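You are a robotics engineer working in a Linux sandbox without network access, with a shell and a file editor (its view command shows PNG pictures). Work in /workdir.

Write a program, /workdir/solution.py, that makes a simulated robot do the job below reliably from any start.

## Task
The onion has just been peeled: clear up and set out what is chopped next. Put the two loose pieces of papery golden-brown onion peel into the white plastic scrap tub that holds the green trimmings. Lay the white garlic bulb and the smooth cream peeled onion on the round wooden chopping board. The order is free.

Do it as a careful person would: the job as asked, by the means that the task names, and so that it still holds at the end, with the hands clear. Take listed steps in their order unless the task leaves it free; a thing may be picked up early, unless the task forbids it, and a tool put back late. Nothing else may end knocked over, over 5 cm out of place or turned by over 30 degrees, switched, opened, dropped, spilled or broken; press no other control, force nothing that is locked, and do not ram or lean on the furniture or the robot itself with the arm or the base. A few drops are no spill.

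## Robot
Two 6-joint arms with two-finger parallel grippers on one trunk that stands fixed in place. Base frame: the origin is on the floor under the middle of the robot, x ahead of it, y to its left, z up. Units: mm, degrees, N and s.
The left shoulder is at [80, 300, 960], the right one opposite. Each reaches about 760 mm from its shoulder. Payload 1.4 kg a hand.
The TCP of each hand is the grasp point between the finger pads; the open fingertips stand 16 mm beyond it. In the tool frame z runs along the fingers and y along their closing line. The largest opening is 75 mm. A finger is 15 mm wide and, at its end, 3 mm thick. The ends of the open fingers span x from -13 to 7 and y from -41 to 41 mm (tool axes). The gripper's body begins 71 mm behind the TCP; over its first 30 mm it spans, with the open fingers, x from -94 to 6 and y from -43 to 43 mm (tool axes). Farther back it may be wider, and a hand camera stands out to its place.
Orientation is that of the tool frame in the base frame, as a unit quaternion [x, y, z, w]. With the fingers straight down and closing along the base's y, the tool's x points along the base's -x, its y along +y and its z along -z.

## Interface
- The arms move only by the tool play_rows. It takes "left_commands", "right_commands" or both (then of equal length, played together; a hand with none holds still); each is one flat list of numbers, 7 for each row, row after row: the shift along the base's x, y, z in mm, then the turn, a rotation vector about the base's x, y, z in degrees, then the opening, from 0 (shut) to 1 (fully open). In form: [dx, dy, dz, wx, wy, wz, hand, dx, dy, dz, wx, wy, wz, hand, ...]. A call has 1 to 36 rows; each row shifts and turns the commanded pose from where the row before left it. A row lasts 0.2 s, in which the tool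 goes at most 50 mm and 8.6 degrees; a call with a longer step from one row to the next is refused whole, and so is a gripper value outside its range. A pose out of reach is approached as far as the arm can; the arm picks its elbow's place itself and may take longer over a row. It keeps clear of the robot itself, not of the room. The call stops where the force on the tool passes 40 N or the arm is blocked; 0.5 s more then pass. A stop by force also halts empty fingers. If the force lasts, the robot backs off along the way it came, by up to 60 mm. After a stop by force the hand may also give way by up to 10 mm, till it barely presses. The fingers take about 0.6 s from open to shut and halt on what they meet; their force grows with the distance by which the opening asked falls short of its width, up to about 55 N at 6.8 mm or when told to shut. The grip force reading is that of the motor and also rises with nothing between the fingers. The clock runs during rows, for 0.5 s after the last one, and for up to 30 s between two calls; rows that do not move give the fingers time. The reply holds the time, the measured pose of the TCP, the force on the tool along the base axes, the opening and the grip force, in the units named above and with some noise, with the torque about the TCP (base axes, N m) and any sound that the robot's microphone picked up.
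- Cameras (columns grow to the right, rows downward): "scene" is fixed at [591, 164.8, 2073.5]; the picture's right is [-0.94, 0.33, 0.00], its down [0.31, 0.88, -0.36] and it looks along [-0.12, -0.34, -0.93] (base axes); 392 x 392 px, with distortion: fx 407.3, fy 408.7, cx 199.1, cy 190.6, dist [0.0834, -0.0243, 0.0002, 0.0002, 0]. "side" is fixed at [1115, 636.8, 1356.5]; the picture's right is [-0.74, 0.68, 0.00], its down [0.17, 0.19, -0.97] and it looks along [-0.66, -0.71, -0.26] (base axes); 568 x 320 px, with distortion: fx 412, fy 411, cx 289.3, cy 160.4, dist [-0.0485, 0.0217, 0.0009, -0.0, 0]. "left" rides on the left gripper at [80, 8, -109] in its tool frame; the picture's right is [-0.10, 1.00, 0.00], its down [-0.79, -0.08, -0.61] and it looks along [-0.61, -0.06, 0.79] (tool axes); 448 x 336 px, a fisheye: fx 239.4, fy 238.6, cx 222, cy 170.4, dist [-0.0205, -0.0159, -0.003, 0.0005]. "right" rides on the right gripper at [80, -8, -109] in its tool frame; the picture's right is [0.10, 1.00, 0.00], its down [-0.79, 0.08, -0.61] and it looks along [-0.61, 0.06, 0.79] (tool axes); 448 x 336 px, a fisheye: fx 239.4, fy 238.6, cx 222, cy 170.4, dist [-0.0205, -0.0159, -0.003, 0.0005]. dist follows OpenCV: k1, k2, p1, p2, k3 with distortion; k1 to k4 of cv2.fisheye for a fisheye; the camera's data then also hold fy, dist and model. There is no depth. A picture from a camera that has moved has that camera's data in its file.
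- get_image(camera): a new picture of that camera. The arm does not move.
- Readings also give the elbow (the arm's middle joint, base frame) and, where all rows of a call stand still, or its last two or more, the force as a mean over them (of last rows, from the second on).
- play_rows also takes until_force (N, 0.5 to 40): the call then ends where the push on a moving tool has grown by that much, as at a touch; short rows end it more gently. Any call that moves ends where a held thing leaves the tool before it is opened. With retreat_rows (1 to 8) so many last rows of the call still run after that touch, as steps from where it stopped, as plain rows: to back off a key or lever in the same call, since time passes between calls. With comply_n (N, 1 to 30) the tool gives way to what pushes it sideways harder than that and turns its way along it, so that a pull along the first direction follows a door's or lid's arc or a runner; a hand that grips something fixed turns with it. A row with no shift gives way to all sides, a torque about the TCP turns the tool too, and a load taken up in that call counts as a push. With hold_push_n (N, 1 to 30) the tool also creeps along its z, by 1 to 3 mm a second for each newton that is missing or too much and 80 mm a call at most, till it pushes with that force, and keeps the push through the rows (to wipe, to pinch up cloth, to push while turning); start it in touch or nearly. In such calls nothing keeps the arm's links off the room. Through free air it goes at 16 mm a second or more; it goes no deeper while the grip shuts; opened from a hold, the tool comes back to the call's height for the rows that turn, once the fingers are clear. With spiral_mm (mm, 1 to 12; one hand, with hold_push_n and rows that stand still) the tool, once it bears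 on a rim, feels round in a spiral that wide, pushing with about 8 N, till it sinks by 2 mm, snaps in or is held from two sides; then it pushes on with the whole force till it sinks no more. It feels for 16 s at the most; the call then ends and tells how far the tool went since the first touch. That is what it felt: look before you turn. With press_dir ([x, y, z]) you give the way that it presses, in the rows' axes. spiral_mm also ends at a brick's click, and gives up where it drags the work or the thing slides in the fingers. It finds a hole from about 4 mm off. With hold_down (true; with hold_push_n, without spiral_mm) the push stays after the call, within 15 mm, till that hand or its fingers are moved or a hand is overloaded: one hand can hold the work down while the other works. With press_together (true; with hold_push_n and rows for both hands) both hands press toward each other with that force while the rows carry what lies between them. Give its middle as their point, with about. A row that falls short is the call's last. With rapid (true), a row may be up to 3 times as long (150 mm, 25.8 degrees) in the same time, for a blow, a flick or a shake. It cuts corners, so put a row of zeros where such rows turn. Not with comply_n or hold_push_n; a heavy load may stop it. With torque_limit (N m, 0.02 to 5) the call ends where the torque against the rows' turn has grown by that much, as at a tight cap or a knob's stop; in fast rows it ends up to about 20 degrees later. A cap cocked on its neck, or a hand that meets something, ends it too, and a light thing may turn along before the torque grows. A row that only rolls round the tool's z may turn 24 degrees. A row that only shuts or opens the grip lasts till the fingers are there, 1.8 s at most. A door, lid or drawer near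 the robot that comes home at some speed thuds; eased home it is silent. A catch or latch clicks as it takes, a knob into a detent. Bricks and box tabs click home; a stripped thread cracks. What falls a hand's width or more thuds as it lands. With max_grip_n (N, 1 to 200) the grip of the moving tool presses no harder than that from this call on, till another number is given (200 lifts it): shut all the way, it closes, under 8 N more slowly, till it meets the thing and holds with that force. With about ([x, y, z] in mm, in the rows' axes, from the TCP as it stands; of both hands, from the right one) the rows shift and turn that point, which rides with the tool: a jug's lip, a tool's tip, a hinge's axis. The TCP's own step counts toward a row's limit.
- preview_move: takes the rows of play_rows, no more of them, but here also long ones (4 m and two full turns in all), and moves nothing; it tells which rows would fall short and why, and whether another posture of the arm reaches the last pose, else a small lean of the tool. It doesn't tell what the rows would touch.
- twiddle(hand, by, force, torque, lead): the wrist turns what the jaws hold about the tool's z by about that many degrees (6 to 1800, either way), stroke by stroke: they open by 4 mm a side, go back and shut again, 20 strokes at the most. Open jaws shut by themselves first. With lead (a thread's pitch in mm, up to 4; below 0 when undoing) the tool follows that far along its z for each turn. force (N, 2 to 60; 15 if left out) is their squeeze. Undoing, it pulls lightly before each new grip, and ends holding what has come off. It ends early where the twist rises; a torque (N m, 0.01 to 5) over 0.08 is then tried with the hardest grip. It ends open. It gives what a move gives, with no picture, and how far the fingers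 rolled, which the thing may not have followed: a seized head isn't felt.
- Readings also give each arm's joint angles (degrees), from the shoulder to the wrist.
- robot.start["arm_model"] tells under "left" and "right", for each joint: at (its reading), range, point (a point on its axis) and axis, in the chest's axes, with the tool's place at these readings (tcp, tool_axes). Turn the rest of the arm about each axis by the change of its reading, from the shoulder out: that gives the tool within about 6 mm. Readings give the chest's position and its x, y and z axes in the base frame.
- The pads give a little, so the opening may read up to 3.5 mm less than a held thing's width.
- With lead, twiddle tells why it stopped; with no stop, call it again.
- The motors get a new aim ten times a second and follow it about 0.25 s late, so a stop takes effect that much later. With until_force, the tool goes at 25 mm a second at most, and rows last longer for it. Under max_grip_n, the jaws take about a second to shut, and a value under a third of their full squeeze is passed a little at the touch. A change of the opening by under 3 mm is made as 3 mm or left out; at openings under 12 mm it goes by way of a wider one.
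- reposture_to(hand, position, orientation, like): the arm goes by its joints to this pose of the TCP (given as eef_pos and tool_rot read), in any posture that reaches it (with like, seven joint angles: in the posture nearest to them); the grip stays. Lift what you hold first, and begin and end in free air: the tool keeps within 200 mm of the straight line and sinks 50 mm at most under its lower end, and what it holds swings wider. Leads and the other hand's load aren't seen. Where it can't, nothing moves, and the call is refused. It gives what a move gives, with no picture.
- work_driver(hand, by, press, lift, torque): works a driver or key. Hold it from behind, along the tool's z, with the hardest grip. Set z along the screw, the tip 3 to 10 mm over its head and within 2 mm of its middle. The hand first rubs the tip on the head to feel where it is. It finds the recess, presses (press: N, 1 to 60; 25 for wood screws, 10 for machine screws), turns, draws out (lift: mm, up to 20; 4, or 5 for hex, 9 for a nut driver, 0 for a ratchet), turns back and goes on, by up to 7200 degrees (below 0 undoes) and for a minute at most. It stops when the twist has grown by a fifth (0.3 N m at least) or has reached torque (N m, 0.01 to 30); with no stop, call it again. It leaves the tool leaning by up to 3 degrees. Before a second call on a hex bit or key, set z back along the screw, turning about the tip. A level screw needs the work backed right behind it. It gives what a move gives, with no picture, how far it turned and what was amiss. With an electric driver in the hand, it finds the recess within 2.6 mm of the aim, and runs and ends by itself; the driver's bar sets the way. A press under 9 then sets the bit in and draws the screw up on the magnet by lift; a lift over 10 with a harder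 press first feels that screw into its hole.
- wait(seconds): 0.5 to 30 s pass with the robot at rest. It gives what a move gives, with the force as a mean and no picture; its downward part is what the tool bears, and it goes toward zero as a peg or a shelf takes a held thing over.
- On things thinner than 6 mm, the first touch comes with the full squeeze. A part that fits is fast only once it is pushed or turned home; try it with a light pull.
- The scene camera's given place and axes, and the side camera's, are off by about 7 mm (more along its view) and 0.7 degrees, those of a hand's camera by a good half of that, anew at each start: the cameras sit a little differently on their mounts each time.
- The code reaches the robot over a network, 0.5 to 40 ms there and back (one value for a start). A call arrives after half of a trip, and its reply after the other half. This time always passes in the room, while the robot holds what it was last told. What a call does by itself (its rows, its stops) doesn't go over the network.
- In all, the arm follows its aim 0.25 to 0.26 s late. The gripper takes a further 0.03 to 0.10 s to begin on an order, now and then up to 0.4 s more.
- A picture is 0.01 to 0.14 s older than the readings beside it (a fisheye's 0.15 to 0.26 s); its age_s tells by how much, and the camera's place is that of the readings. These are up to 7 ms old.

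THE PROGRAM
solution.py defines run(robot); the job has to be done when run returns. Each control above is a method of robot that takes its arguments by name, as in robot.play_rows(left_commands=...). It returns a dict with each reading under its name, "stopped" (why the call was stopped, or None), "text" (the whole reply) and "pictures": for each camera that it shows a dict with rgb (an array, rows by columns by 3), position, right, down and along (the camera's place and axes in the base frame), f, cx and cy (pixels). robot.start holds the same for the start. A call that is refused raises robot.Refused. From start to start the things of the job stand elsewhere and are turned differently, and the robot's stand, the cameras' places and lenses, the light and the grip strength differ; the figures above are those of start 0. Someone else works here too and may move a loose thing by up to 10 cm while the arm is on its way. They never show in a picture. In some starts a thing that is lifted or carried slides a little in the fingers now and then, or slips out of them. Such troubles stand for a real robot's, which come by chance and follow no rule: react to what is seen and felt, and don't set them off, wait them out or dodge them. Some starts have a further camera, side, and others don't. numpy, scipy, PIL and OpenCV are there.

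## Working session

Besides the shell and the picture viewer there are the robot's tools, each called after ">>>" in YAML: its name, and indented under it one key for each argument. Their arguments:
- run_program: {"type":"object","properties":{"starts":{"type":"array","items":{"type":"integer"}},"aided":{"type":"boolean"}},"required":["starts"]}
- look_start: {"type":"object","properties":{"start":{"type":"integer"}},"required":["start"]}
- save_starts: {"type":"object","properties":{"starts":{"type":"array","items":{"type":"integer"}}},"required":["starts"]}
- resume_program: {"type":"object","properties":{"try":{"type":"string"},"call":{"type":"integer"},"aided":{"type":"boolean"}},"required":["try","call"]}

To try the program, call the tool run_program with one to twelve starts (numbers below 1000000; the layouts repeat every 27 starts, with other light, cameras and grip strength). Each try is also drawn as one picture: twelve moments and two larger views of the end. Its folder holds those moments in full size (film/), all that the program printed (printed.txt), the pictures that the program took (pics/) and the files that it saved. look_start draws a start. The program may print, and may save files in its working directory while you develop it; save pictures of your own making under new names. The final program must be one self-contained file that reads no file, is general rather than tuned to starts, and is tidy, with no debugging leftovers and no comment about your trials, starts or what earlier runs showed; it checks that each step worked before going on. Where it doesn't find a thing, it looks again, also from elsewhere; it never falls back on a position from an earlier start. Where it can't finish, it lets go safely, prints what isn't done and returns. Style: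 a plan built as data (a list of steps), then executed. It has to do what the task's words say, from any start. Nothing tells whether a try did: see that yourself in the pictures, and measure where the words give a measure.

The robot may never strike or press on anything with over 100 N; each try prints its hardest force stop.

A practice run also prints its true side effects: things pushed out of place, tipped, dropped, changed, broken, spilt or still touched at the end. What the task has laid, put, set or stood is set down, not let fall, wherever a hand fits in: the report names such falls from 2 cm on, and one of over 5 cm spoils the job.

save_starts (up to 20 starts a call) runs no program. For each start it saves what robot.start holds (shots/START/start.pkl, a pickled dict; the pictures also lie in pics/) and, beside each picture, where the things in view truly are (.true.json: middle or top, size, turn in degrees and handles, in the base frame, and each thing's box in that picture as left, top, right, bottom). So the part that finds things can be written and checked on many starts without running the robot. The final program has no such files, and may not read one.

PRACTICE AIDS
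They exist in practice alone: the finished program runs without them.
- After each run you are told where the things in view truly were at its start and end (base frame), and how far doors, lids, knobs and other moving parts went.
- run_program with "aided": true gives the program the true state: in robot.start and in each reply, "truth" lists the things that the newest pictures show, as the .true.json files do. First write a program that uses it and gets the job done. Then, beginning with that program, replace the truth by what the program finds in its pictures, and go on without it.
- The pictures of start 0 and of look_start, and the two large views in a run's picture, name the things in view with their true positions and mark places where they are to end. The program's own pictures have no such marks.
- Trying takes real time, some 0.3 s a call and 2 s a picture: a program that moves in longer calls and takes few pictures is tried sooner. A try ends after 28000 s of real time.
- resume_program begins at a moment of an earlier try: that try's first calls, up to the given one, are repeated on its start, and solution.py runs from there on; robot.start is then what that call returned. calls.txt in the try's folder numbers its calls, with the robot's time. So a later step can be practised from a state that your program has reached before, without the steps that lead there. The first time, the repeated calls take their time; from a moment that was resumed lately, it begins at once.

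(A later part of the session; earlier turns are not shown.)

View /workdir/runs/011_start120/film.png

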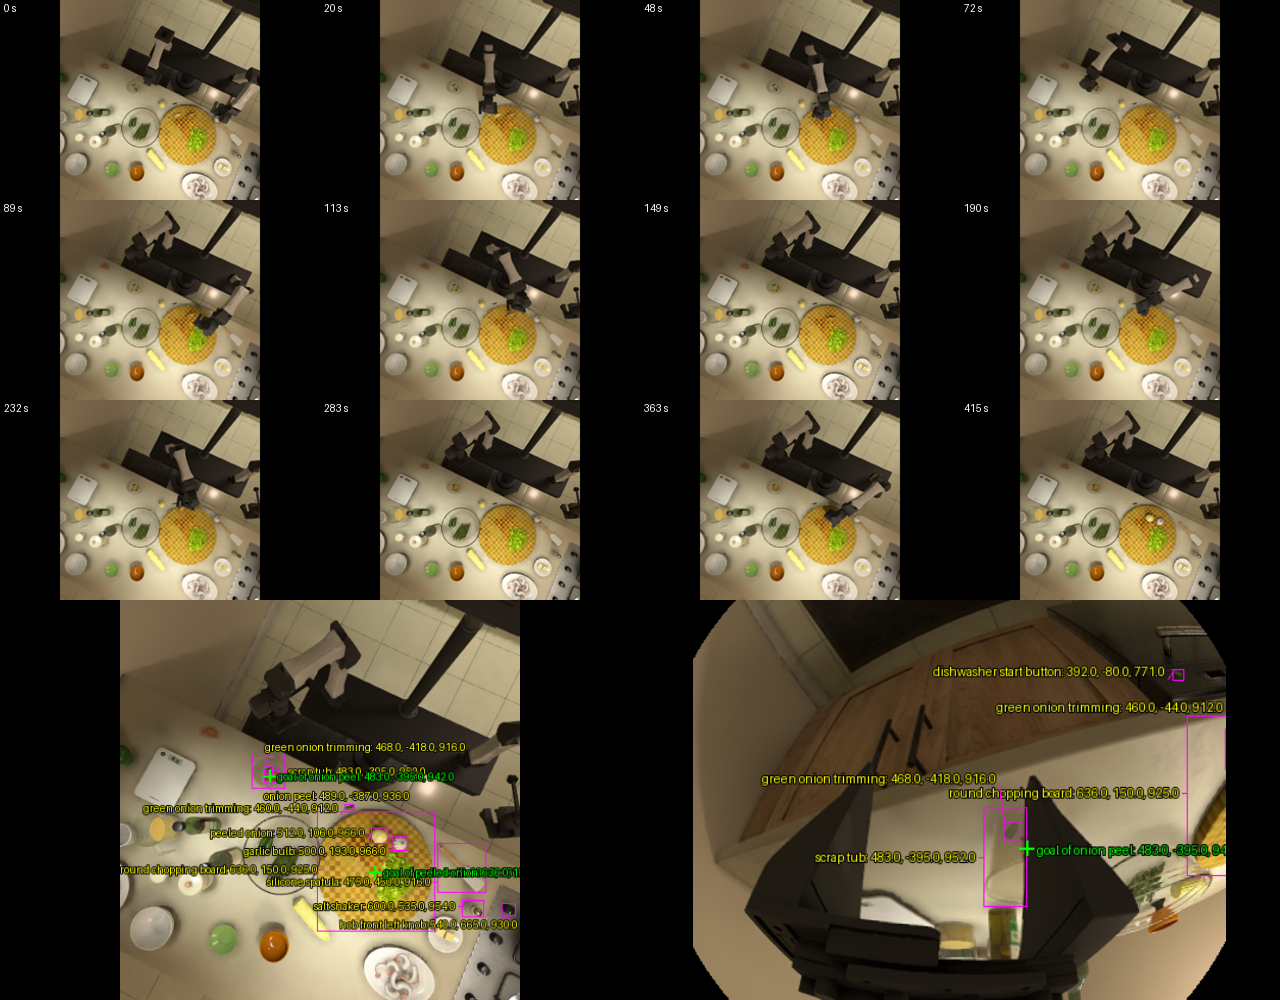

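```bash
cd /workdir; wc -l dev/main.py; sed -n 1,420p dev/main.py
```

```text
1232 dev/main.py
"""Clears the onion peel into the scrap tub and lays the garlic and the onion on the chopping board.

The scene camera gives a map of the counter. Hand pictures are matched to the board's chequer in that
map, which corrects the readings of the soft arms. The peel has the colour of the board, so it is found
by its relief, from several views. A peel that is too far from the tub for one arm is set down between
the arms and taken on by the other.

Units are mm, degrees and N. A pose is (x, y, z, heading, outward tilt) of the TCP.
"""
import itertools
from collections import Counter, namedtuple

import cv2
import numpy as np
from scipy.ndimage import maximum_filter
from scipy.optimize import least_squares
from scipy.spatial.transform import Rotation

COUNTER_Z, BOARD_Z, BOARD_R = 910.0, 940.0, 228.0
COUNTER_EDGE = 255.0  # the counter's front edge, from the board's middle
TUB_Z, TUB_R = 995.0, 62.0
BOWL_Z = 1010.0
WIDE_OPEN = 75.0
HOVER, SIDESTEP = 75.0, 22.0  # from a grasp to the poses for a close look
TILTS = np.arange(4.0, 45.0, 4.0)
IMPOSSIBLE = 1e4
PEELS = 2
TRIES = 7

# A grip goes round the thing's middle, or aside of it to pinch a wall; up is from the kind's grasp height.
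Grip = namedtuple("Grip", "aside up opening force")
AROUND = (Grip(0, 0, WIDE_OPEN, 10),)
PINCH_OR_AROUND = (Grip(19, 0, 38, 10), Grip(-19, 0, 38, 10), Grip(0, -3, WIDE_OPEN, 4), Grip(0, -3, 60, 4))

# belly and grasp: heights of the widest part and of the TCP; widths: what the jaws may read in a hold
Kind = namedtuple("Kind", "name radius height belly grasp widths grips")
PEEL = Kind("onion peel", 31, 28, 15, 21, (1.8, 68), PINCH_OR_AROUND)
GARLIC = Kind("garlic bulb", 27, 51, 22, 28, (40, 68), AROUND)
ONION = Kind("peeled onion", 29, 58, 27, 28, (44, 70), AROUND)

# place: on the ground under the thing; roll: of a peel about its length, which raises its left wall
Sighting = namedtuple("Sighting", "kind place heading roll score")
Held = namedtuple("Held", "seen pose grip")  # a thing in the hand: where it lay and how it was taken
Step = namedtuple("Step", "kind goal count")

PLAN = [
    Step(PEEL, "in the tub", 1),
    Step(PEEL, "in the tub", 2),
    Step(ONION, "on the board", 1),
    Step(GARLIC, "on the board", 1),
]


class Trouble(Exception):
    """A part of a step did not work out."""


class Missing(Trouble):
    """A thing was looked for all over, in vain."""


# ---------------------------------------------------------------------------------------- geometry

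def turn(degrees):
    return Rotation.from_rotvec(degrees, degrees=True).as_matrix()


def turn_of(matrix):
    return Rotation.from_matrix(matrix).as_rotvec(degrees=True)


def unit(vectors):
    return vectors / np.linalg.norm(vectors, axis=-1, keepdims=True)


def toward(degrees):
    """Level unit vectors with these headings."""
    angle = np.radians(degrees)
    return np.stack([np.cos(angle), np.sin(angle), 0 * angle], -1)


def apart(a, b):
    """Distance as seen from above."""
    return np.hypot(a[..., 0] - b[..., 0], a[..., 1] - b[..., 1])


def askew(a, b):
    """Angle between two lines with these headings."""
    return np.abs((a - b + 90) % 180 - 90)


def grid(centre, half, step, z):
    """A square of points, as a top view: rows run along -x, columns along -y."""
    offsets = np.arange(-half, half + step / 2, step)
    return np.stack(np.broadcast_arrays(centre[0] - offsets[:, None], centre[1] - offsets, float(z)), -1)


def poses_at(points, heading, tilt):
    return np.stack(np.broadcast_arrays(*np.moveaxis(points, -1, 0), heading, tilt), -1).astype(float)


def attitude(poses):
    """The tool's axes at these poses, as the columns of matrices."""
    angles = (poses[..., 3:] * [1, -1]).reshape(-1, 2)
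    axes = Rotation.from_euler("ZY", angles, degrees=True).as_matrix()
    return axes.reshape(poses.shape[:-1] + (3, 3)) * [-1, 1, -1]


def shifted(poses, back=0.0, aside=0.0, up=0.0):
    """The poses drawn back along the fingers, moved along the closing line and raised."""
    points = poses[..., :3] + attitude(poses) @ [0, aside, -back] + [0, 0, up]
    return poses_at(points, poses[..., 3], poses[..., 4])


def placed(poses, points):
    """Points given in the tool's frame, at each of the poses."""
    return poses[..., None, :3] + points @ attitude(poses).swapaxes(-1, -2)


def outline_of(seen):
    kind = seen.kind
    rings = ((0.3, 0), (0.75, 0.3 * kind.belly), (1, kind.belly), (0.8, 0.85 * kind.height), (0.3, kind.height))
    return seen.place + np.vstack([kind.radius * scale * toward(np.arange(0, 360, 30)) + [0, 0, z]
                                   for scale, z in rings])


def misfit(grip, peel, heading):
    """How badly a grip with these headings suits a peel, which is best pinched by its higher long wall."""
    off = askew(heading, peel.heading)
    if grip.aside:
        lowness = ramp(np.sign(grip.aside) * np.cos(np.radians(heading - peel.heading)), 0.5, -0.5)
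        return (off / 20) ** 2 + (20 if peel.roll == 180 else lowness * peel.roll ** 2 / 64)
    across = np.hypot(62 * np.sin(np.radians(off)), 41 * np.cos(np.radians(off)))
    return 8 + (off / 14) ** 2 + np.clip((across + 26 - grip.opening) / 8, 0, None) ** 2


def finger_points(opening, side):
    sections = [(16, -5, 3), (8, -12, 4), (-2, -21, 6), (-12, -30, 8), (-25, -43, 13), (-38, -55, 18),
                (-52, -94, 23), (-68, -94, 23)]  # z, least x, thickness
    return np.array([(x, side * (opening / 2 + y), z) for z, least, thickness in sections
                     for x in np.linspace(least, 7, 2 + (7 - least) // 16) for y in (0, thickness)])


def hand_points(opening):
    """The outline of the fingers, the gripper's body and the camera on its stalk."""
    body = itertools.product(np.linspace(-94, 6, 6), np.linspace(-43, 43, 5), [-71])
    stalk = itertools.product(np.linspace(-15, 80, 6), [0], [-115])
    camera = itertools.product((72, 100), (-24, 0, 24), (-130, -104))
    return np.vstack([finger_points(opening, 1), finger_points(opening, -1), *body, *stalk, *camera])


# ---------------------------------------------------------------------------------------- pictures

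def blur(image, sigma):
    return cv2.GaussianBlur(np.asarray(image, np.float32), (0, 0), sigma)


def disc(radius):
    return cv2.getStructuringElement(cv2.MORPH_ELLIPSE, (2 * int(radius) + 1,) * 2)


def shrunk(mask, radius=1):
    return cv2.erode(mask.astype(np.uint8), disc(radius)) > 0


def grown(mask, radius=1):
    return cv2.dilate(mask.astype(np.uint8), disc(radius)) > 0


def ramp(values, zero, one):
    return np.clip((values - zero) / (one - zero), 0, 1).astype(np.float32)


def slopes(image, step):
    return np.dstack([cv2.Sobel(image, -1, 1, 0), cv2.Sobel(image, -1, 0, 1)]) / (8 * step)


def overlap(a, b, sigma):
    """The local mean of the product of two fields of vectors."""
    return blur((a * b).sum(-1), sigma)


def peak(points, scores):
    index = np.unravel_index(scores.argmax(), scores.shape)
    return points[index].copy(), scores[index]


def is_brown(image):
    red, green, blue = np.moveaxis(image, -1, 0)
    return (blue < 0.5 * red) & (red > 1.04 * green) & (red > 45)


def is_green(image):
    red, green, blue = np.moveaxis(image, -1, 0)
    return (green > red) & (blue < 0.72 * green)


class View:
    """A picture with its camera's place and lens; free marks the pixels that the hand does not hide."""

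    def __init__(self, picture, position=None, axes=None, free=None):
        self.picture = picture
        self.rgb = np.asarray(picture["rgb"], np.float32)
        self.position = np.array(picture["position"], float) if position is None else position
        self.axes = np.array([picture[k] for k in ("right", "down", "along")], float) if axes is None else axes
        self.free = np.ones(self.rgb.shape[:2], np.float32) if free is None else free
        self.lens = np.array([[picture["f"], 0, picture["cx"]],
                              [0, picture.get("fy", picture["f"]), picture["cy"]], [0, 0, 1.0]])
        self.dist = np.array(picture.get("dist", np.zeros(5)), float)
        self.fisheye = picture.get("model") == "fisheye"

    def moved(self, shift, twist=(0, 0, 0)):
        return View(self.picture, self.position + shift, self.axes @ turn(twist).T, self.free)

    def project(self, points):
        x, y, z = np.moveaxis((points - self.position) @ self.axes.T, -1, 0)
        k = self.dist
        if self.fisheye:
            r = np.hypot(x, y) + 1e-9
            angle = np.minimum(np.arctan2(r, z), 1.4)
            scale = angle * np.polyval([*k[3::-1], 1], angle * angle) / r
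            x, y = x * scale, y * scale
        else:
            x, y = x / np.maximum(z, 1), y / np.maximum(z, 1)
            r2 = x * x + y * y
            scale = np.polyval([k[4], k[1], k[0], 1], np.minimum(r2, 1))
            x, y = (x * scale + 2 * k[2] * x * y + k[3] * (r2 + 2 * x * x),
                    y * scale + 2 * k[3] * x * y + k[2] * (r2 + 2 * y * y))
        return np.stack([x, y], -1) * self.lens.diagonal()[:2] + self.lens[:2, 2]

    def on_plane(self, pixels, z):
        undistort = cv2.fisheye.undistortPoints if self.fisheye else cv2.undistortPoints
        flat = undistort(np.array(pixels, float).reshape(-1, 1, 2), self.lens, self.dist)[:, 0]
        rays = np.c_[flat, np.ones(len(flat))] @ self.axes
        return self.position + rays * (z - self.position[2]) / np.minimum(rays[:, 2:], -1e-3)

    def sample(self, points, image=None):
        """The picture, or an image of its size, at a two-dimensional array of points."""
        pixels = self.project(points).astype(np.float32)
        return cv2.remap(self.rgb if image is None else image, pixels, None, cv2.INTER_LINEAR)

    def hide(self, points):
        """Marks what lies behind the hull of the points as not seen."""
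        hull = cv2.convexHull(self.project(points).astype(np.int32))
        self.free[grown(cv2.fillConvexPoly(np.zeros(self.free.shape, np.uint8), hull, 1), 5)] = 0

    def sees(self, points):
        return self.sample(points, self.free) > 0.99

    def tints(self, board):
        """Each pixel's redness, blueness and brightness against the bare counter, as logarithms."""
        logs = np.log(blur(self.rgb, 0.8) + 5)
        tints = np.dstack([logs[..., 0] - logs[..., 1], logs[..., 2] - logs[..., 1], logs[..., 1]])
        points = grid(board, 700, 8, COUNTER_Z)
        around = (apart(points, board) > BOARD_R + 15) & (points[..., 0] > board[0] - BOARD_R)
        samples = self.sample(points, tints)[around & self.sees(points) & (apart(points, self.position) < 600)]
        samples = samples[(samples[:, 1] > -0.45) & (samples[:, 2] > 4.2)]
        return tints - np.median(samples if len(samples) > 30 else tints.reshape(-1, 3), 0)


# ---------------------------------------------------------------------------------------- the board

def chequer(image, step):
    """The wood's pattern with even contrast, and where there is wood."""
    wood = shrunk(is_brown(image)).astype(np.float32)

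    def smooth(values, sigma):
        return blur(values * wood, sigma / step) / (blur(wood, sigma / step) + 1e-3)

    grey = np.log(image[..., 0] + image[..., 1] + 10)
    detail = smooth(grey, 1.8) - smooth(grey, 11)
    return detail / np.sqrt(smooth(detail * detail, 14) + 4e-4) * wood, wood


def landmarks(image, step):
    """Pattern, wood and greens as the channels of one image."""
    red, green, blue = np.moveaxis(image, -1, 0)
    top = np.maximum(red, green) + 1
    vivid = ramp(1 - blue / top, 0.42, 0.62)
    greens = vivid * ramp((green - red) / top, -0.05, 0.05)
    channels = np.dstack([0.7 * chequer(image, step)[0], vivid - greens - 0.5, greens - 0.15])
    return (channels * shrunk(top > 45)[..., None]).astype(np.float32)


class Board:
    """The board as the scene camera shows it: the reference for the hand cameras."""

    def __init__(self, scene):
        self.scene = scene
        self.centre = self.find_centre(scene)
        self.points = grid(self.centre, 260, 2, BOARD_Z)
        self.image = scene.sample(self.points)
        inside = apart(self.points, self.centre) < BOARD_R - 4
        self.pattern, self.wood = (layer * inside for layer in chequer(self.image, 2))
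        waves = np.stack(np.broadcast_arrays(np.fft.fftfreq(1024, -2)[:, None], np.fft.rfftfreq(1024, -2)), -1)
        power = np.abs(np.fft.rfft2(self.pattern, (1024, 1024))) * (np.linalg.norm(waves, axis=-1) > 1 / 40)
        x, y = 2 * np.pi * peak(waves, power)[0]
        self.waves = np.array([[x, y], [-y, x]])  # the two diagonal waves that make up the chequer

    @staticmethod
    def find_centre(scene):
        points = grid((600, 150), 700, 2, BOARD_Z)
        image = scene.sample(points)
        vivid = (image[..., 2] < 0.45 * image[..., :2].max(-1)) & (image[..., 0] > 45)
        outlines = cv2.findContours(grown(shrunk(vivid, 2), 2).astype(np.uint8), cv2.RETR_EXTERNAL,
                                    cv2.CHAIN_APPROX_NONE)[0]
        outline = max(outlines, key=cv2.contourArea, default=None)
        if outline is None or cv2.contourArea(outline) < 15000:
            raise Trouble("the board is not in view")
        rim = points[outline[:, 0, 1], outline[:, 0, 0]]
        centre = rim[:, :2].mean(0)
        for loss in ("soft_l1", "cauchy"):
            centre = least_squares(lambda c: apart(rim, c) - BOARD_R + 1, centre, loss=loss, f_scale=2).x
        return np.r_[centre, BOARD_Z]

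    def ground(self, points):
        return np.where(apart(points, self.centre) < BOARD_R, BOARD_Z, COUNTER_Z)

    def cover(self, view, points):
        """Over a grid level with the board: 1 where something brown hides the ground, -1 where that shows.

        On the board that is where the chequer breaks off. It is 0 where the view tells nothing.
        """
        step = apart(points[0, 0], points[0, 1])
        image = blur(view.sample(points, blur(view.rgb, 0.5)), 1.2 / step)
        sees, radius = shrunk(view.sees(points), 2), apart(points, self.centre)
        red, green, blue = np.moveaxis(image, -1, 0)
        wood = shrunk((red > 1.04 * green) & (blue < 0.7 * red) & sees & (radius < BOARD_R - 4))
        pattern, squares = chequer(image, step)[0] * wood, 0
        for wave in self.waves:
            phase = points[..., :2] @ wave
            offset = np.arctan2(*(blur(pattern * part(phase), 30 / step) for part in (np.sin, np.cos)))
            squares = squares + np.cos(phase - offset)
        shown = slopes(np.log(red + green + 10), step) * wood[..., None]
        shown /= np.sqrt(overlap(shown, shown, 2 / step) + 1e-4)[..., None]
        due = slopes(blur(np.tanh(5 * squares), 2 / step), step) * wood[..., None]
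        match = overlap(shown, due, 5 / step) / np.sqrt(
            overlap(shown, shown, 5 / step) * overlap(due, due, 5 / step) + 1e-9)
        below = points + (points - view.position) * (BOARD_Z - COUNTER_Z) / (view.position[2] - BOARD_Z)
        counter = (sees & (np.minimum(radius, apart(below, self.centre)) > BOARD_R + 4)
                   & (below[..., 0] > self.centre[0] - COUNTER_EDGE))
        red, blue, _ = np.moveaxis(view.sample(points, view.tints(self.centre)), -1, 0)
        brown = ramp(red, 0.05, 0.11) * ramp(blue, -0.15, -0.35) * counter
        brown = cv2.erode(cv2.dilate(brown, disc(12 / step)), disc(9 / step))
        return (2 * ramp(match, 0.8, 0.3) - 1) * wood + (2 * brown - 1) * counter

    def locate(self, view, wide):
        """The view moved to where it fits the board, or None."""
        span, reach, keep = (7.5, 11, 6) if wide else (1.5, 3, 2)
        points = grid(self.centre, 240, 4, BOARD_Z)
        known = landmarks(self.scene.sample(grid(self.centre, 240 + 4 * reach, 4, BOARD_Z)), 4)
        slant = apart(points, view.position) / (view.position[2] - BOARD_Z)
        weight = (1 / (1 + (slant / 2) ** 4)).astype(np.float32)[..., None]
        leans, swings = np.arange(-span, span + 0.1, 1.5), np.arange(-(span // 3) * 3, span + 0.1, 3)
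        guesses = []
        for twist in itertools.product(leans, leans, swings):
            seen = landmarks(view.moved(0, twist).sample(points), 4)
            norm = (seen * seen * weight).sum() * (weight * (seen[..., 1:2] != 0)).sum()
            match = cv2.matchTemplate(known, seen * weight, cv2.TM_CCORR) / np.sqrt(norm + 1)
            i, j = np.unravel_index(match.argmax(), match.shape)
            guesses.append((match[i, j], (4 * (reach - i), 4 * (reach - j), 0), twist))
        fits = [self.refine(view.moved(shift, twist), view, 30 if wide else 5)
                for _, shift, twist in sorted(guesses, reverse=True)[:keep]]

        def merit(fit):
            return self.likeness(fit) - (0.001 if wide else 0.004) * apart(fit.position, view.position)

        best = max(filter(None, fits), key=merit, default=None)
        if best is None:
            return None
        periods = np.c_[2 * np.pi * self.waves / (self.waves[0] @ self.waves[0]), [0, 0]]
        best = max([best] + [best.moved(period) for period in (*periods, *-periods)], key=merit)
        return best if merit(best) > 0.25 else None

    def refine(self, view, prior, doubt):
        """Matches patches of the chequer and solves for the camera, which is within doubt of the prior."""
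        for _ in range(3):
            pattern, wood = chequer(view.sample(self.points), 2)
            near = apart(self.points, view.position) < 4.5 * (view.position[2] - BOARD_Z)
            shared = cv2.blur(wood * self.wood * near, (21, 21))
            seen_at, lies_at = [], []
            for i, j in itertools.product(range(20, 242, 11), repeat=2):
                if shared[i, j] < 0.7:
                    continue
                match = cv2.matchTemplate(self.pattern[i - 15:i + 16, j - 15:j + 16],
                                          pattern[i - 10:i + 11, j - 10:j + 11], cv2.TM_CCOEFF_NORMED)
                a, b = np.unravel_index(match.argmax(), match.shape)
                if match[a, b] > 0.6 and 0 < a < 10 and 0 < b < 10:
                    lines = np.array([match[a - 1:a + 2, b], match[a, b - 1:b + 2]])
                    offset = [a - 5, b - 5] + (lines @ [1, 0, -1]) / (lines @ [2, -4, 2] - 1e-9)
                    seen_at.append(self.points[i, j])
                    lies_at.append(self.points[i, j, :2] - 2 * offset)
            if len(seen_at) < 8:
                return None
            pixels = view.project(np.array(seen_at))

            def misfit(change):
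                trial = view.moved(change[:3], change[3:])
                return np.r_[(trial.on_plane(pixels, BOARD_Z)[:, :2] - lies_at).ravel(),
                             (trial.position - prior.position) / doubt,
                             turn_of(trial.axes.T @ prior.axes) * 4 / doubt]

            fit = least_squares(misfit, np.zeros(6), loss="cauchy")
            view = view.moved(fit.x[:3], fit.x[3:])
        return view if (np.hypot(*fit.fun[:-6].reshape(-1, 2).T) < 2).sum() >= 25 else None

    def likeness(self, view):
        """Compares the wood's stains, which tell one square from another."""
        image = view.sample(self.points)
        both = shrunk(is_brown(image)) * self.wood

        def stains(top):
            logs = np.log(top[..., :2] + 10) @ np.array([[1, 1], [0, -1]], np.float32) * both[..., None]
            fine, coarse = (blur(logs, s) / (blur(both, s) + 1e-3)[..., None] for s in (1.2, 15))
            return (fine - coarse)[both > 0]

        a, b = stains(image), stains(self.image)
        return np.mean((a * b).sum(0) / np.sqrt((a * a).sum(0) * (b * b).sum(0) + 1e-9))
```

```bash
cd /workdir; sed -n 420,850p dev/main.py
```

```text
# ---------------------------------------------------------------------------------------- finding things

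def ring_scores(view, points, radius):
    """For each point of a grid: how much of a level ring round it shows as an edge, however faint."""
    step = apart(points[0, 0], points[0, 1])
    sees = shrunk(view.sees(points), 2)
    slope = slopes(np.log(blur(view.sample(points).sum(-1), 1 / step) + 30), step) @ [1, 1j] * sees
    energy = blur(np.abs(slope) ** 2, 2 / step) + 0.003 ** 2
    offsets = np.arange(-(radius // step) - 4, radius // step + 5) * step
    spokes = offsets + 1j * offsets[:, None]
    ring = np.exp(-0.5 * ((np.abs(spokes) - radius) / 2) ** 2)
    ring /= ring.sum()

    def gather(image, kernel):
        return cv2.filter2D(image.astype(np.float32), -1, kernel, borderType=cv2.BORDER_CONSTANT)

    along = sum(gather(blur(part(slope ** 2), 1.5 / step) / energy, part(ring * np.exp(2j * np.angle(spokes))))
                for part in (np.real, np.imag))
    return along / np.maximum(gather(sees, ring), 0.7)


def find_tub(view, board, around, half):
    """The middle of a ring of the tub's size that has green trimmings or peel on the floor inside it."""
    step = 2 if half > 200 else 1
    rim, floor = (grid(around, half + 70, step, z) for z in (TUB_Z, COUNTER_Z + 8))
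    red, blue, light = np.moveaxis(view.sample(floor, view.tints(board.centre)), -1, 0)
    scraps = ((red < -0.1) | (red > 0.1)) & (blue < -0.1) & view.sees(floor)
    share = cv2.blur(scraps.astype(np.float32), (80 // step,) * 2)
    free = (apart(rim, board.centre) > BOARD_R + 40) & (rim[..., 0] > board.centre[0] - BOARD_R - 40)
    bare = 0.75 if view.fisheye else 0.6
    scores = ring_scores(view, rim, TUB_R) * (bare + (1 - bare) * ramp(share, 0.01, 0.05))
    place, score = peak(rim, scores * free * (apart(rim, around) < half))
    return (place, score) if score > 0.4 else (None, score)


def shows_peel(view, board, tub):
    """Whether a good patch of brown shows down in the tub."""
    points = grid(tub, TUB_R, 1, COUNTER_Z + 25)
    red, blue, _ = np.moveaxis(view.sample(points, view.tints(board.centre)), -1, 0)
    brown = (red > 0.12) & (blue < -0.3) & view.sees(points) & (apart(points, tub) < TUB_R - 8)
    return brown.sum() > 250


def find_bowl(scene, board):
    """Middle and radius of the big glass bowl, whose rim is all that shows of it; or None."""
    points = grid(board.centre, 660, 3, BOWL_Z)
    off_board = apart(points, board.centre) > BOARD_R + 60
    (place, score), radius = max(((peak(points, ring_scores(scene, points, radius) * off_board), radius)
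                                  for radius in range(129, 160, 5)), key=lambda found: found[0][1])
    return (place, radius) if score > 0.6 else None


def find_ball(kind, view, board, around, half):
    """Looks for a round patch of the size and colour of the smooth onion or the ribbed garlic."""
    red, blue, light = np.moveaxis(view.tints(board.centre), -1, 0)
    if kind is ONION:
        like = ramp(blue, -0.1, -0.22) * ramp(blue, -0.66, -0.52) * ramp(red, 0.2, 0.13) * ramp(red, -0.08, -0.02)
    else:
        like = (ramp(red + (0.45 if view.fisheye else 0.8) * blue, 0.01, 0.05) * ramp(red, 0, 0.025)
                * ramp(red, 0.2, 0.14) * ramp(blue, -0.3, -0.15))
    like *= ramp(light, -1.2, -0.8)
    angles = np.radians(np.arange(0, 360, 15))[:, None]

    def mean(image, centres, scales):
        sight = unit(centres - view.position)
        across = unit(np.cross(sight, view.axes[1]))[:, None]
        circle = kind.radius * (np.cos(angles) * across + np.sin(angles) * np.cross(sight[:, None], across))
        layers = np.dstack([image * view.free, view.free])
        sums = sum(view.sample(centres[:, None] + scale * circle, layers) for scale in scales).sum(1)
        return sums[:, 0] / np.maximum(sums[:, 1], 0.6 * len(scales) * len(angles))

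    centres = grid(around, half, 6, 0).reshape(-1, 3)
    centres = centres[(centres[:, 0] > board.centre[0] - BOARD_R - 35) & (centres[:, 0] < board.centre[0] + 160)]
    centres[:, 2] = board.ground(centres) + kind.belly
    scores = mean(like, centres, (0.35, 0.7)) - mean(like, centres, (1.35, 1.35, 1.8))
    if kind is GARLIC:
        ribs = mean(np.abs(light - blur(light, 3 if view.fisheye else 1.5)), centres, (0.2, 0.4))
        scores *= 0.3 + 0.7 * ramp(ribs, 0.006, 0.02)
    centre, score = peak(centres, scores)
    centres = grid(centre, 9, 1, centre[2]).reshape(-1, 3)
    centre, _ = peak(centres, mean(like, centres, (0.7, 0.85, 0.95)) - mean(like, centres, (1.05, 1.15, 1.3)))
    return Sighting(kind, centre - [0, 0, kind.belly], 0, 0, score) if score > 0.45 else None


def spot_peels(scene, board):
    """Patches of a peel's size that may be peel, the likeliest first."""
    points = grid(board.centre - [0, 100, 0], 640, 2, BOARD_Z)
    cover = board.cover(scene, points)
    scores = blur(cover, 5) - np.maximum(blur(cover, 16) + 0.1, 0)
    scores *= (apart(points, board.centre) < BOARD_R) | (points[..., 0] < board.centre[0] - 20)
    found = []
    while scores.max() > 0.3:
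        point, score = peak(points, scores)
        scores[apart(points, point) < 50] = 0
        place = scene.on_plane(scene.project(point), board.ground(point) + PEEL.belly)[0]
        found.append(Sighting(PEEL, place - [0, 0, PEEL.belly], 0, 0, score))
    return found


def relief(views, board, points, heights):
    """For each height over a grid level with the board: how much speaks for a peel's surface there.

    The views agree on it better than on the board behind it, and it hides the ground from all of them.
    """
    step, size, margin = apart(points[0, 0], points[0, 1]), len(points), 40
    wide = grid(points[size // 2, size // 2], (size // 2 + margin) * step, step, BOARD_Z)
    textures = []
    for view in views:
        image = blur(view.sample(wide, blur(view.rgb, 0.5)), 1.2 / step)
        usable = shrunk(view.sees(wide) & (image[..., 0] > 0.98 * image[..., 1]), 2)
        slope = slopes(np.log(image + 12) @ np.float32([0.45, 0.45, 0.1]), step) * usable[..., None]
        textures.append(slope / np.sqrt(overlap(slope, slope, 2.2 / step) + 1e-4)[..., None])
    flat = [[overlap(a, b, 2.2 / step) for b in textures if b is not a] for a in textures]
    flat = [(np.max(maps, 0) + np.mean(maps, 0)) / 2 * (board.ground(wide) == BOARD_Z) for maps in flat]
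    covers = [board.cover(view, wide) for view in views]

    def raised(images, height):
        for view, image in zip(views, images):
            scale = 1 / (1 - (height - BOARD_Z) / (view.position[2] - BOARD_Z))
            row, column = (points[0, 0, :2] - view.position[:2]) / step * (1 - scale) + margin
            yield cv2.warpAffine(image, np.array([[scale, 0, column], [0, scale, row]]), (size, size),
                                 flags=cv2.INTER_LINEAR | cv2.WARP_INVERSE_MAP)

    agreement = [np.mean([overlap(*pair, 2.2 / step) for pair in itertools.combinations(raised(textures, z), 2)], 0)
                 - sum(raised(flat, z)) / len(views) for z in heights]
    return maximum_filter(agreement, (3, 1, 1)) + [0.4 * sum(raised(covers, z)) / len(views) for z in heights]


def shell(roll, pitch):
    """Points of a peel, half an ellipsoid, that lies on the ground turned by these angles."""
    around, below = np.meshgrid(np.arange(0, 360, 10), np.radians([0, 5, 14, 28, 42, 56]))
    points = toward(around) * np.cos(below)[..., None] - np.sin(below)[..., None] * [0, 0, 1]
    points = (points.reshape(-1, 3) * (28.5, 18.5, 16.5)) @ turn([roll, 0, 0]).T @ turn([0, pitch, 0]).T
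    return points - [*(points.max(0) + points.min(0))[:2] / 2, points[:, 2].min() - (1 if roll else 3)]


def find_peels(views, board, around, half):
    """Peel-shaped reliefs near the given place, the clearest first."""
    step, reach, pad = 1.5, 12, 36
    points = grid(around, (half + 45) // 3 * 3, step, BOARD_Z)
    layers = relief(views, board, points, np.arange(COUNTER_Z, BOARD_Z + 43, 3))
    layers[:10, apart(points, board.centre) < BOARD_R + 10] = -0.4
    layers[10:13, np.abs(apart(points, board.centre) - BOARD_R) < 10] = 0
    points[..., 2] = board.ground(points)
    promise = np.where(points[..., 2] == BOARD_Z, *(blur(layers[k:k + 7].mean(0), 9 / step) for k in (12, 2)))
    promise[(apart(points, around) > half) | (points[..., 0] < board.centre[0] - COUNTER_EDGE)] = -1
    layers = np.pad(layers, ((0, 0), (pad, pad), (pad, pad)))
    shapes = [(heading, roll, shell(roll, pitch) @ turn([0, 0, heading]).T)
              for roll, pitch in ((0, 0), (20, 0), (40, 0), (40, 15), (40, -15), (180, 0))
              for heading in range(0, 360 if roll % 180 else 180, 10)]
    found = []
    while promise.max() > 0 and len(found) < 6:
        i, j = np.unravel_index(promise.argmax(), promise.shape)
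        windows = np.lib.stride_tricks.sliding_window_view(
            layers[:, i:i + 2 * pad + 1, j:j + 2 * pad + 1], (2 * reach + 1,) * 2, (1, 2))
        places = grid(points[i, j], reach * step, step, points[i, j, 2])
        corner = pad - reach, pad - reach, (points[i, j, 2] - COUNTER_Z) / 3
        fits = []
        for heading, roll, shape in shapes:
            rows, columns, levels = np.round(shape / [-step, -step, 3] + corner).astype(int).T
            place, score = peak(places, windows[levels, rows, columns].mean(0))
            fits.append(Sighting(PEEL, place, heading, roll, score - 0.05 * (roll == 180)))
        found.append(max(fits, key=lambda fit: fit.score))
        promise[(apart(points, points[i, j]) < 25) | (apart(points, found[-1].place) < 35)] = -1
    found.sort(key=lambda fit: -fit.score)
    return [fit for k, fit in enumerate(found) if fit.score > (0.17 if fit.place[2] == BOARD_Z else 0.5)
            and all(apart(fit.place, other.place) > 42 for other in found[:k])]


# ---------------------------------------------------------------------------------------- obstacles

class Terrain:
    """Height maps of what the hand must keep clear of, and of the chopped greens, which it should."""

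    MARGINS = {2: 1.0, 6: 0.3, 12: 0.1}  # sideways margin: cost of each mm that lies within it

    def __init__(self, points, heights, greens):
        self.points, self.heights, self.greens = points, heights, greens
        self.layers = {margin: cv2.dilate(heights + 0.35 * greens, disc(margin / 2)) for margin in self.MARGINS}
        self.layers.update({0: heights, 24: cv2.dilate(heights + greens, disc(12))})

    @classmethod
    def from_scene(cls, scene, board, known):
        """Ground, greens, bowl and clutter; a patch of clutter counts as high as it is wide."""
        points = grid(board.centre - [0, 100, 0], 750, 2, COUNTER_Z)
        heights = board.ground(points).astype(np.float32)
        on_board = apart(points, board.centre) < BOARD_R - 8
        top = scene.sample(points + [0, 0, 40])
        greens = shrunk(grown(is_green(top) & on_board, 2), 2)
        depth = 2 * cv2.distanceTransform(greens.astype(np.uint8), cv2.DIST_L2, 5)
        crumbs = on_board & (top[..., 2] > 0.45 * top[..., 0])
        greens = np.where(greens, np.minimum(6 + 0.8 * depth, 28), 4 * crumbs).astype(np.float32)
        red, blue, light = np.moveaxis(scene.sample(points, scene.tints(board.centre)), -1, 0)
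        clutter = (np.hypot(red, blue / 2) > 0.11) | (light < -0.9)
        clutter &= (points[..., 0] > board.centre[0] - BOARD_R - 10) & scene.sees(points)
        for middle, radius in [(board.centre, BOARD_R + 12), *known]:
            shown_at = scene.on_plane(scene.project(middle), COUNTER_Z)[0]
            clutter &= apart(points, shown_at) > 1.03 * radius
        width = 4 * cv2.distanceTransform(clutter.astype(np.uint8), cv2.DIST_L2, 5)
        for height in (8, 14, 24, 40, 60, 90):
            heights = np.maximum(heights, grown(width > height, height / 4) * np.float32(COUNTER_Z + height))
        bowl = find_bowl(scene, board)
        if bowl:
            heights[apart(points, bowl[0]) < bowl[1] + 6] = BOWL_Z
        return cls(points, heights, greens)

    def with_things(self, sightings, tub):
        heights = self.heights.copy()
        for seen in sightings:
            spot = apart(self.points, seen.place) < seen.kind.radius
            heights[spot] = np.maximum(heights[spot], seen.place[2] + seen.kind.height)
        if tub is not None:
            radius = apart(self.points, tub)
            wall = COUNTER_Z + 10 + (TUB_Z - COUNTER_Z - 10) * ramp(radius, TUB_R - 13, TUB_R - 4)
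            heights = np.where(radius < TUB_R + 3, wall, heights)
        return Terrain(self.points, heights, self.greens)

    def depth(self, points, margin):
        """How far the deepest of each set of points lies under the map, widened by the margin."""
        cells = np.clip(np.round((self.points[0, 0, :2] - points[..., :2]) / 2), 0, len(self.points) - 1).astype(int)
        return (self.layers[margin][cells[..., 0], cells[..., 1]] - points[..., 2]).max(-1)

    def crowding(self, points):
        return IMPOSSIBLE * (self.depth(points, 0) > 5) + sum(
            cost * np.clip(self.depth(points, margin), 0, 100 * cost + 15) for margin, cost in self.MARGINS.items())


# ---------------------------------------------------------------------------------------- the arms

class Arm:
    """One arm, moved in true poses: shift, twist and mount are what its readings are off by."""

    def __init__(self, robot, side):
        self.robot, self.side = robot, side
        self.shoulder = np.array([60.0, 300.0 if side == "left" else -300.0, 960.0])
        self.reply = robot.start
        self.aim = self.reading()
        self.opening = WIDE_OPEN
        self.shift, self.twist, self.mount, self.lag = np.zeros((4, 3))
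        self.brightest = 0
        self.calibrated = False
        self.load = self.held = None

    def reading(self):
        return (np.array(self.reply[self.side + "_eef_pos"]),
                Rotation.from_quat(self.reply[self.side + "_tool_rot"]).as_matrix())

    def width(self):
        return self.reply[self.side + "_width"]

    def bearing(self, points):
        return np.degrees(np.arctan2(points[..., 1] - self.shoulder[1], points[..., 0] - self.shoulder[0]))

    def skew(self, points):
        """The turn from read to true axes; it goes round with the shoulder."""
        bearing = self.bearing(points)
        twist = toward(bearing) * self.twist[0] + toward(bearing + 90) * self.twist[1] + [0, 0, self.twist[2]]
        return turn(twist.reshape(-1, 3)).reshape(twist.shape + (3,))

    def pose(self):
        point, axes = self.reading()
        axes = self.skew(point) @ axes
        heading = np.degrees(np.arctan2(-axes[0, 1], axes[1, 1]))
        return np.r_[point + self.shift, heading, np.degrees(np.arctan2(axes[:, 2] @ toward(heading), -axes[2, 2]))]

    def as_read(self, poses):
        return poses[..., :3] - self.shift, self.skew(poses).swapaxes(-1, -2) @ attitude(poses)

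    def strain(self, poses):
        """A cost that grows near the limits of reach and of the wrist, and is IMPOSSIBLE beyond them."""
        points, axes = self.as_read(poses)
        wrist = points + axes @ [-44.3, 0, -166.0]
        out, left = toward(self.bearing(wrist)), toward(self.bearing(wrist) + 90)
        fingers = axes[..., 2]
        pitch = np.arctan2((fingers * out).sum(-1), fingers[..., 2]) % (2 * np.pi)
        far = apart(wrist, self.shoulder) - 20 - 74.1 * np.sin(pitch)
        high = wrist[..., 2] - self.shoulder[2] - 74.1 * np.cos(pitch)
        stretch, upper, lower = np.hypot(far, high), 264.0, 252.2
        bend = np.arccos(np.clip((stretch ** 2 - upper ** 2 - lower ** 2) / (2 * upper * lower), -1, 1))
        forearm = np.arctan2(far, high) - np.arctan2(lower * np.sin(bend), upper + lower * np.cos(bend)) + bend
        flex = np.abs(np.degrees(pitch - forearm) - 13.76)
        roll = np.degrees(np.arccos(np.clip(-(axes[..., 0] * unit(np.cross(fingers, left))).sum(-1), -1, 1)))
        slack = np.minimum.reduce([(510 - stretch) / 20, (87 - flex) / 8, (115 - roll) / 15, (stretch - 150) / 40])
        return np.where(slack > 0, 3 * np.clip(1 - slack, 0, 1) ** 2, IMPOSSIBLE)

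    def play(self, rows, **options):
        for first in range(0, len(rows), 36):
            commands = [float(value) for row in rows[first:first + 36] for value in (*row, self.opening / WIDE_OPEN)]
            self.reply = self.robot.play_rows(**{self.side + "_commands": commands}, **options)
            if self.reply["stopped"] or "out of reach" in self.reply["text"]:
                self.aim, self.lag = self.reading(), np.zeros(3)
            if self.reply["stopped"]:
                raise Trouble(f"the {self.side} arm stopped: {self.reply['stopped']}")

    def follow(self, poses, pace):
        """Goes through the poses in straight lines, by at most pace in a row."""
        rows = []
        for point, axes in zip(*self.as_read(np.array(poses))):
            change = np.r_[point + self.lag - self.aim[0], turn_of(axes @ self.aim[1].T)]
            count = int(max(np.linalg.norm(change[:3]) / pace, np.linalg.norm(change[3:]) / 6)) + 1
            rows += [change / count] * count
            self.aim = point + self.lag, axes
        self.play(rows + [np.zeros(6)])

    def settle(self, pose, pace=10, within=1.5):
        """Goes to the pose and makes up for what the soft joints fall short by."""
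        self.follow([pose], pace)
        for _ in range(3):
            error = pose[:3] - self.pose()[:3]
            if np.abs(error).max() < within:
                break
            self.lag = np.clip(self.lag + 0.8 * error, -14, 14)
            self.follow([pose], pace)

    def outline(self):
        """The hand with what it holds, in the tool's frame."""
        points = hand_points(max(self.width(), self.opening))
        return points if self.load is None else np.vstack([points, self.load])

    def travel(self, goal, terrain):
        """Goes straight to the goal, but higher wherever the hand or its load would pass too low."""
        start = self.pose()
        way = np.linspace(start, goal, int(np.abs((goal - start) * [1, 1, 1, 4, 4]).max() / 20) + 2)
        for _ in range(3):
            sag = 14 * ramp(apart(way, self.shoulder), 420, 560)
            lifts = np.maximum(terrain.depth(placed(way, self.outline()), 24) + 16 + sag, 0)
            steps = np.abs(np.subtract.outer(*[np.arange(len(way))] * 2))
            way[:, 2] += (lifts - 12 * np.maximum(steps - 1, 0)).max(1)
            for _ in range(30):
                beyond = self.strain(way) >= IMPOSSIBLE
                inward = np.sign(apart(way, self.shoulder) - 330)[:, None] * toward(self.bearing(way))
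                way[beyond, :3] -= 3 * inward[beyond]
        self.lag = np.zeros(3)
        self.follow([*way, goal], 34 if self.load is None else 24)

    def set_opening(self, opening, **options):
        self.opening = min(opening, WIDE_OPEN)
        self.play([np.zeros(6)] * 3, **options)

    def shut(self, force):
        """Shuts the jaws, and goes on if the thing only shifts between them."""
        try:
            self.set_opening(0, max_grip_n=force)
        except Trouble as trouble:
            print(trouble)
            self.set_opening(0)
        self.set_opening(0)

    def check_hold(self):
        kind = self.held.seen.kind
        if self.width() < kind.widths[0]:
            raise Trouble(f"the {kind.name} has slipped from the fingers")

    def let_go(self, opening):
        self.set_opening(min(self.width() + 8, opening))
        self.held = self.load = None
        self.set_opening(opening)

    def viewpoint(self, place, terrain):
        """A pose from which the camera sees the place steeply, ahead of the fingers."""
        far, z, tilt = (a.ravel() for a in np.meshgrid(np.arange(220, 620, 10), np.arange(1030, 1130, 10), TILTS))
        bearing = self.bearing(place)
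        poses = poses_at(self.shoulder * [1, 1, 0] + far[:, None] * toward(bearing) + z[:, None] * [0, 0, 1],
                         bearing, tilt)
        sight = place - placed(poses, np.array([[80, 0, -109]]))[:, 0]
        slant = np.degrees(np.arctan2(sight @ toward(bearing), -sight[:, 2]))
        cost = (np.maximum(slant, 30) + 0.15 * np.abs(np.linalg.norm(sight, axis=1) - 220) + 0.05 * tilt
                + 2 * np.maximum(np.abs(tilt + 18 - slant) - 3, 0) + self.strain(poses)
                + 2 * np.maximum(terrain.depth(placed(poses, self.outline()), 24) + 20, 0))
        return poses[cost.argmin()]

    def swung(self, pose, degrees):
        """The pose turned about the shoulder."""
        return np.r_[self.shoulder + turn([0, 0, degrees]) @ (pose[:3] - self.shoulder), pose[3] + degrees, pose[4]]

    def rest_pose(self):
        bearing = np.copysign(29, self.shoulder[1])
        return poses_at(self.shoulder + 215 * toward(bearing) + [0, 0, 90], bearing, 10)

    def view(self):
        """A picture from the hand, placed as well as the arm knows."""
        point, axes = self.reading()
        view = View(self.robot.get_image(camera=self.side)["pictures"][self.side])
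        if self.width() > WIDE_OPEN - 1:
            self.sight_fingertips(view, point, axes)
        view = view.moved(axes @ self.mount)
        view.free[240:] = 0
        for part in (finger_points(self.width(), 1), finger_points(self.width(), -1), self.load):
            if part is not None:
                view.hide(point + part @ axes.T)
        skew = self.skew(point)
        return View(view.picture, point + self.shift + skew @ (view.position - point), view.axes @ skew.T, view.free)

    def sight_fingertips(self, view, point, axes):
        """Finds how the camera sits on its mount from where the tips of the open fingers show."""
        self.brightest = np.maximum(self.brightest, view.rgb.max(-1))
        tips, shown = point + np.array([[7, 38.5, 14.5], [7, -38.5, 14.5]]) @ axes.T, []
        for column, row in np.round(view.project(tips)).astype(int):
            cut = cv2.resize(self.brightest[row - 18:row + 32, column - 22:column + 23], None, fx=4, fy=4,
                             interpolation=cv2.INTER_CUBIC)
            dark = cut < 0.55 * np.percentile(cut[-40:], 20) + 0.45 * np.median(cut[:100])
            labels = cv2.connectedComponents(dark.astype(np.uint8))[1]
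            rows, columns = np.nonzero(labels == np.bincount(labels[-8:].ravel(), minlength=2)[1:].argmax() + 1)
            if len(rows) == 0:
                return
            shown.append([column - 22.4 + columns[rows < rows.min() + 6].mean() / 4, row - 18.4 + rows.min() / 4])
        fit = least_squares(lambda mount: (view.moved(axes @ mount).project(tips) - shown).ravel(), np.zeros(3))
        if np.abs(fit.fun).max() < 1 and np.linalg.norm(fit.x) < 25:
            self.mount = fit.x

    def correct(self, assumed, located):
        """Takes over what the board has shown about the camera's true place."""
        point = self.reading()[0]
        change = located.axes.T @ assumed.axes
        self.shift = located.position + change @ (point + self.shift - assumed.position) - point
        self.twist = turn([0, 0, -self.bearing(point)]) @ turn_of(change @ self.skew(point))
        self.calibrated = True


# ---------------------------------------------------------------------------------------- the job

class Job:
    def __init__(self, robot):
        self.robot = robot
        self.arms = [Arm(robot, "left"), Arm(robot, "right")]
        self.board = self.fixtures = self.tub = None
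        self.balls = {ONION: None, GARLIC: None}
        self.peels, self.spots = [], []
        self.binned, self.laid, self.misses = 0, set(), Counter()
```

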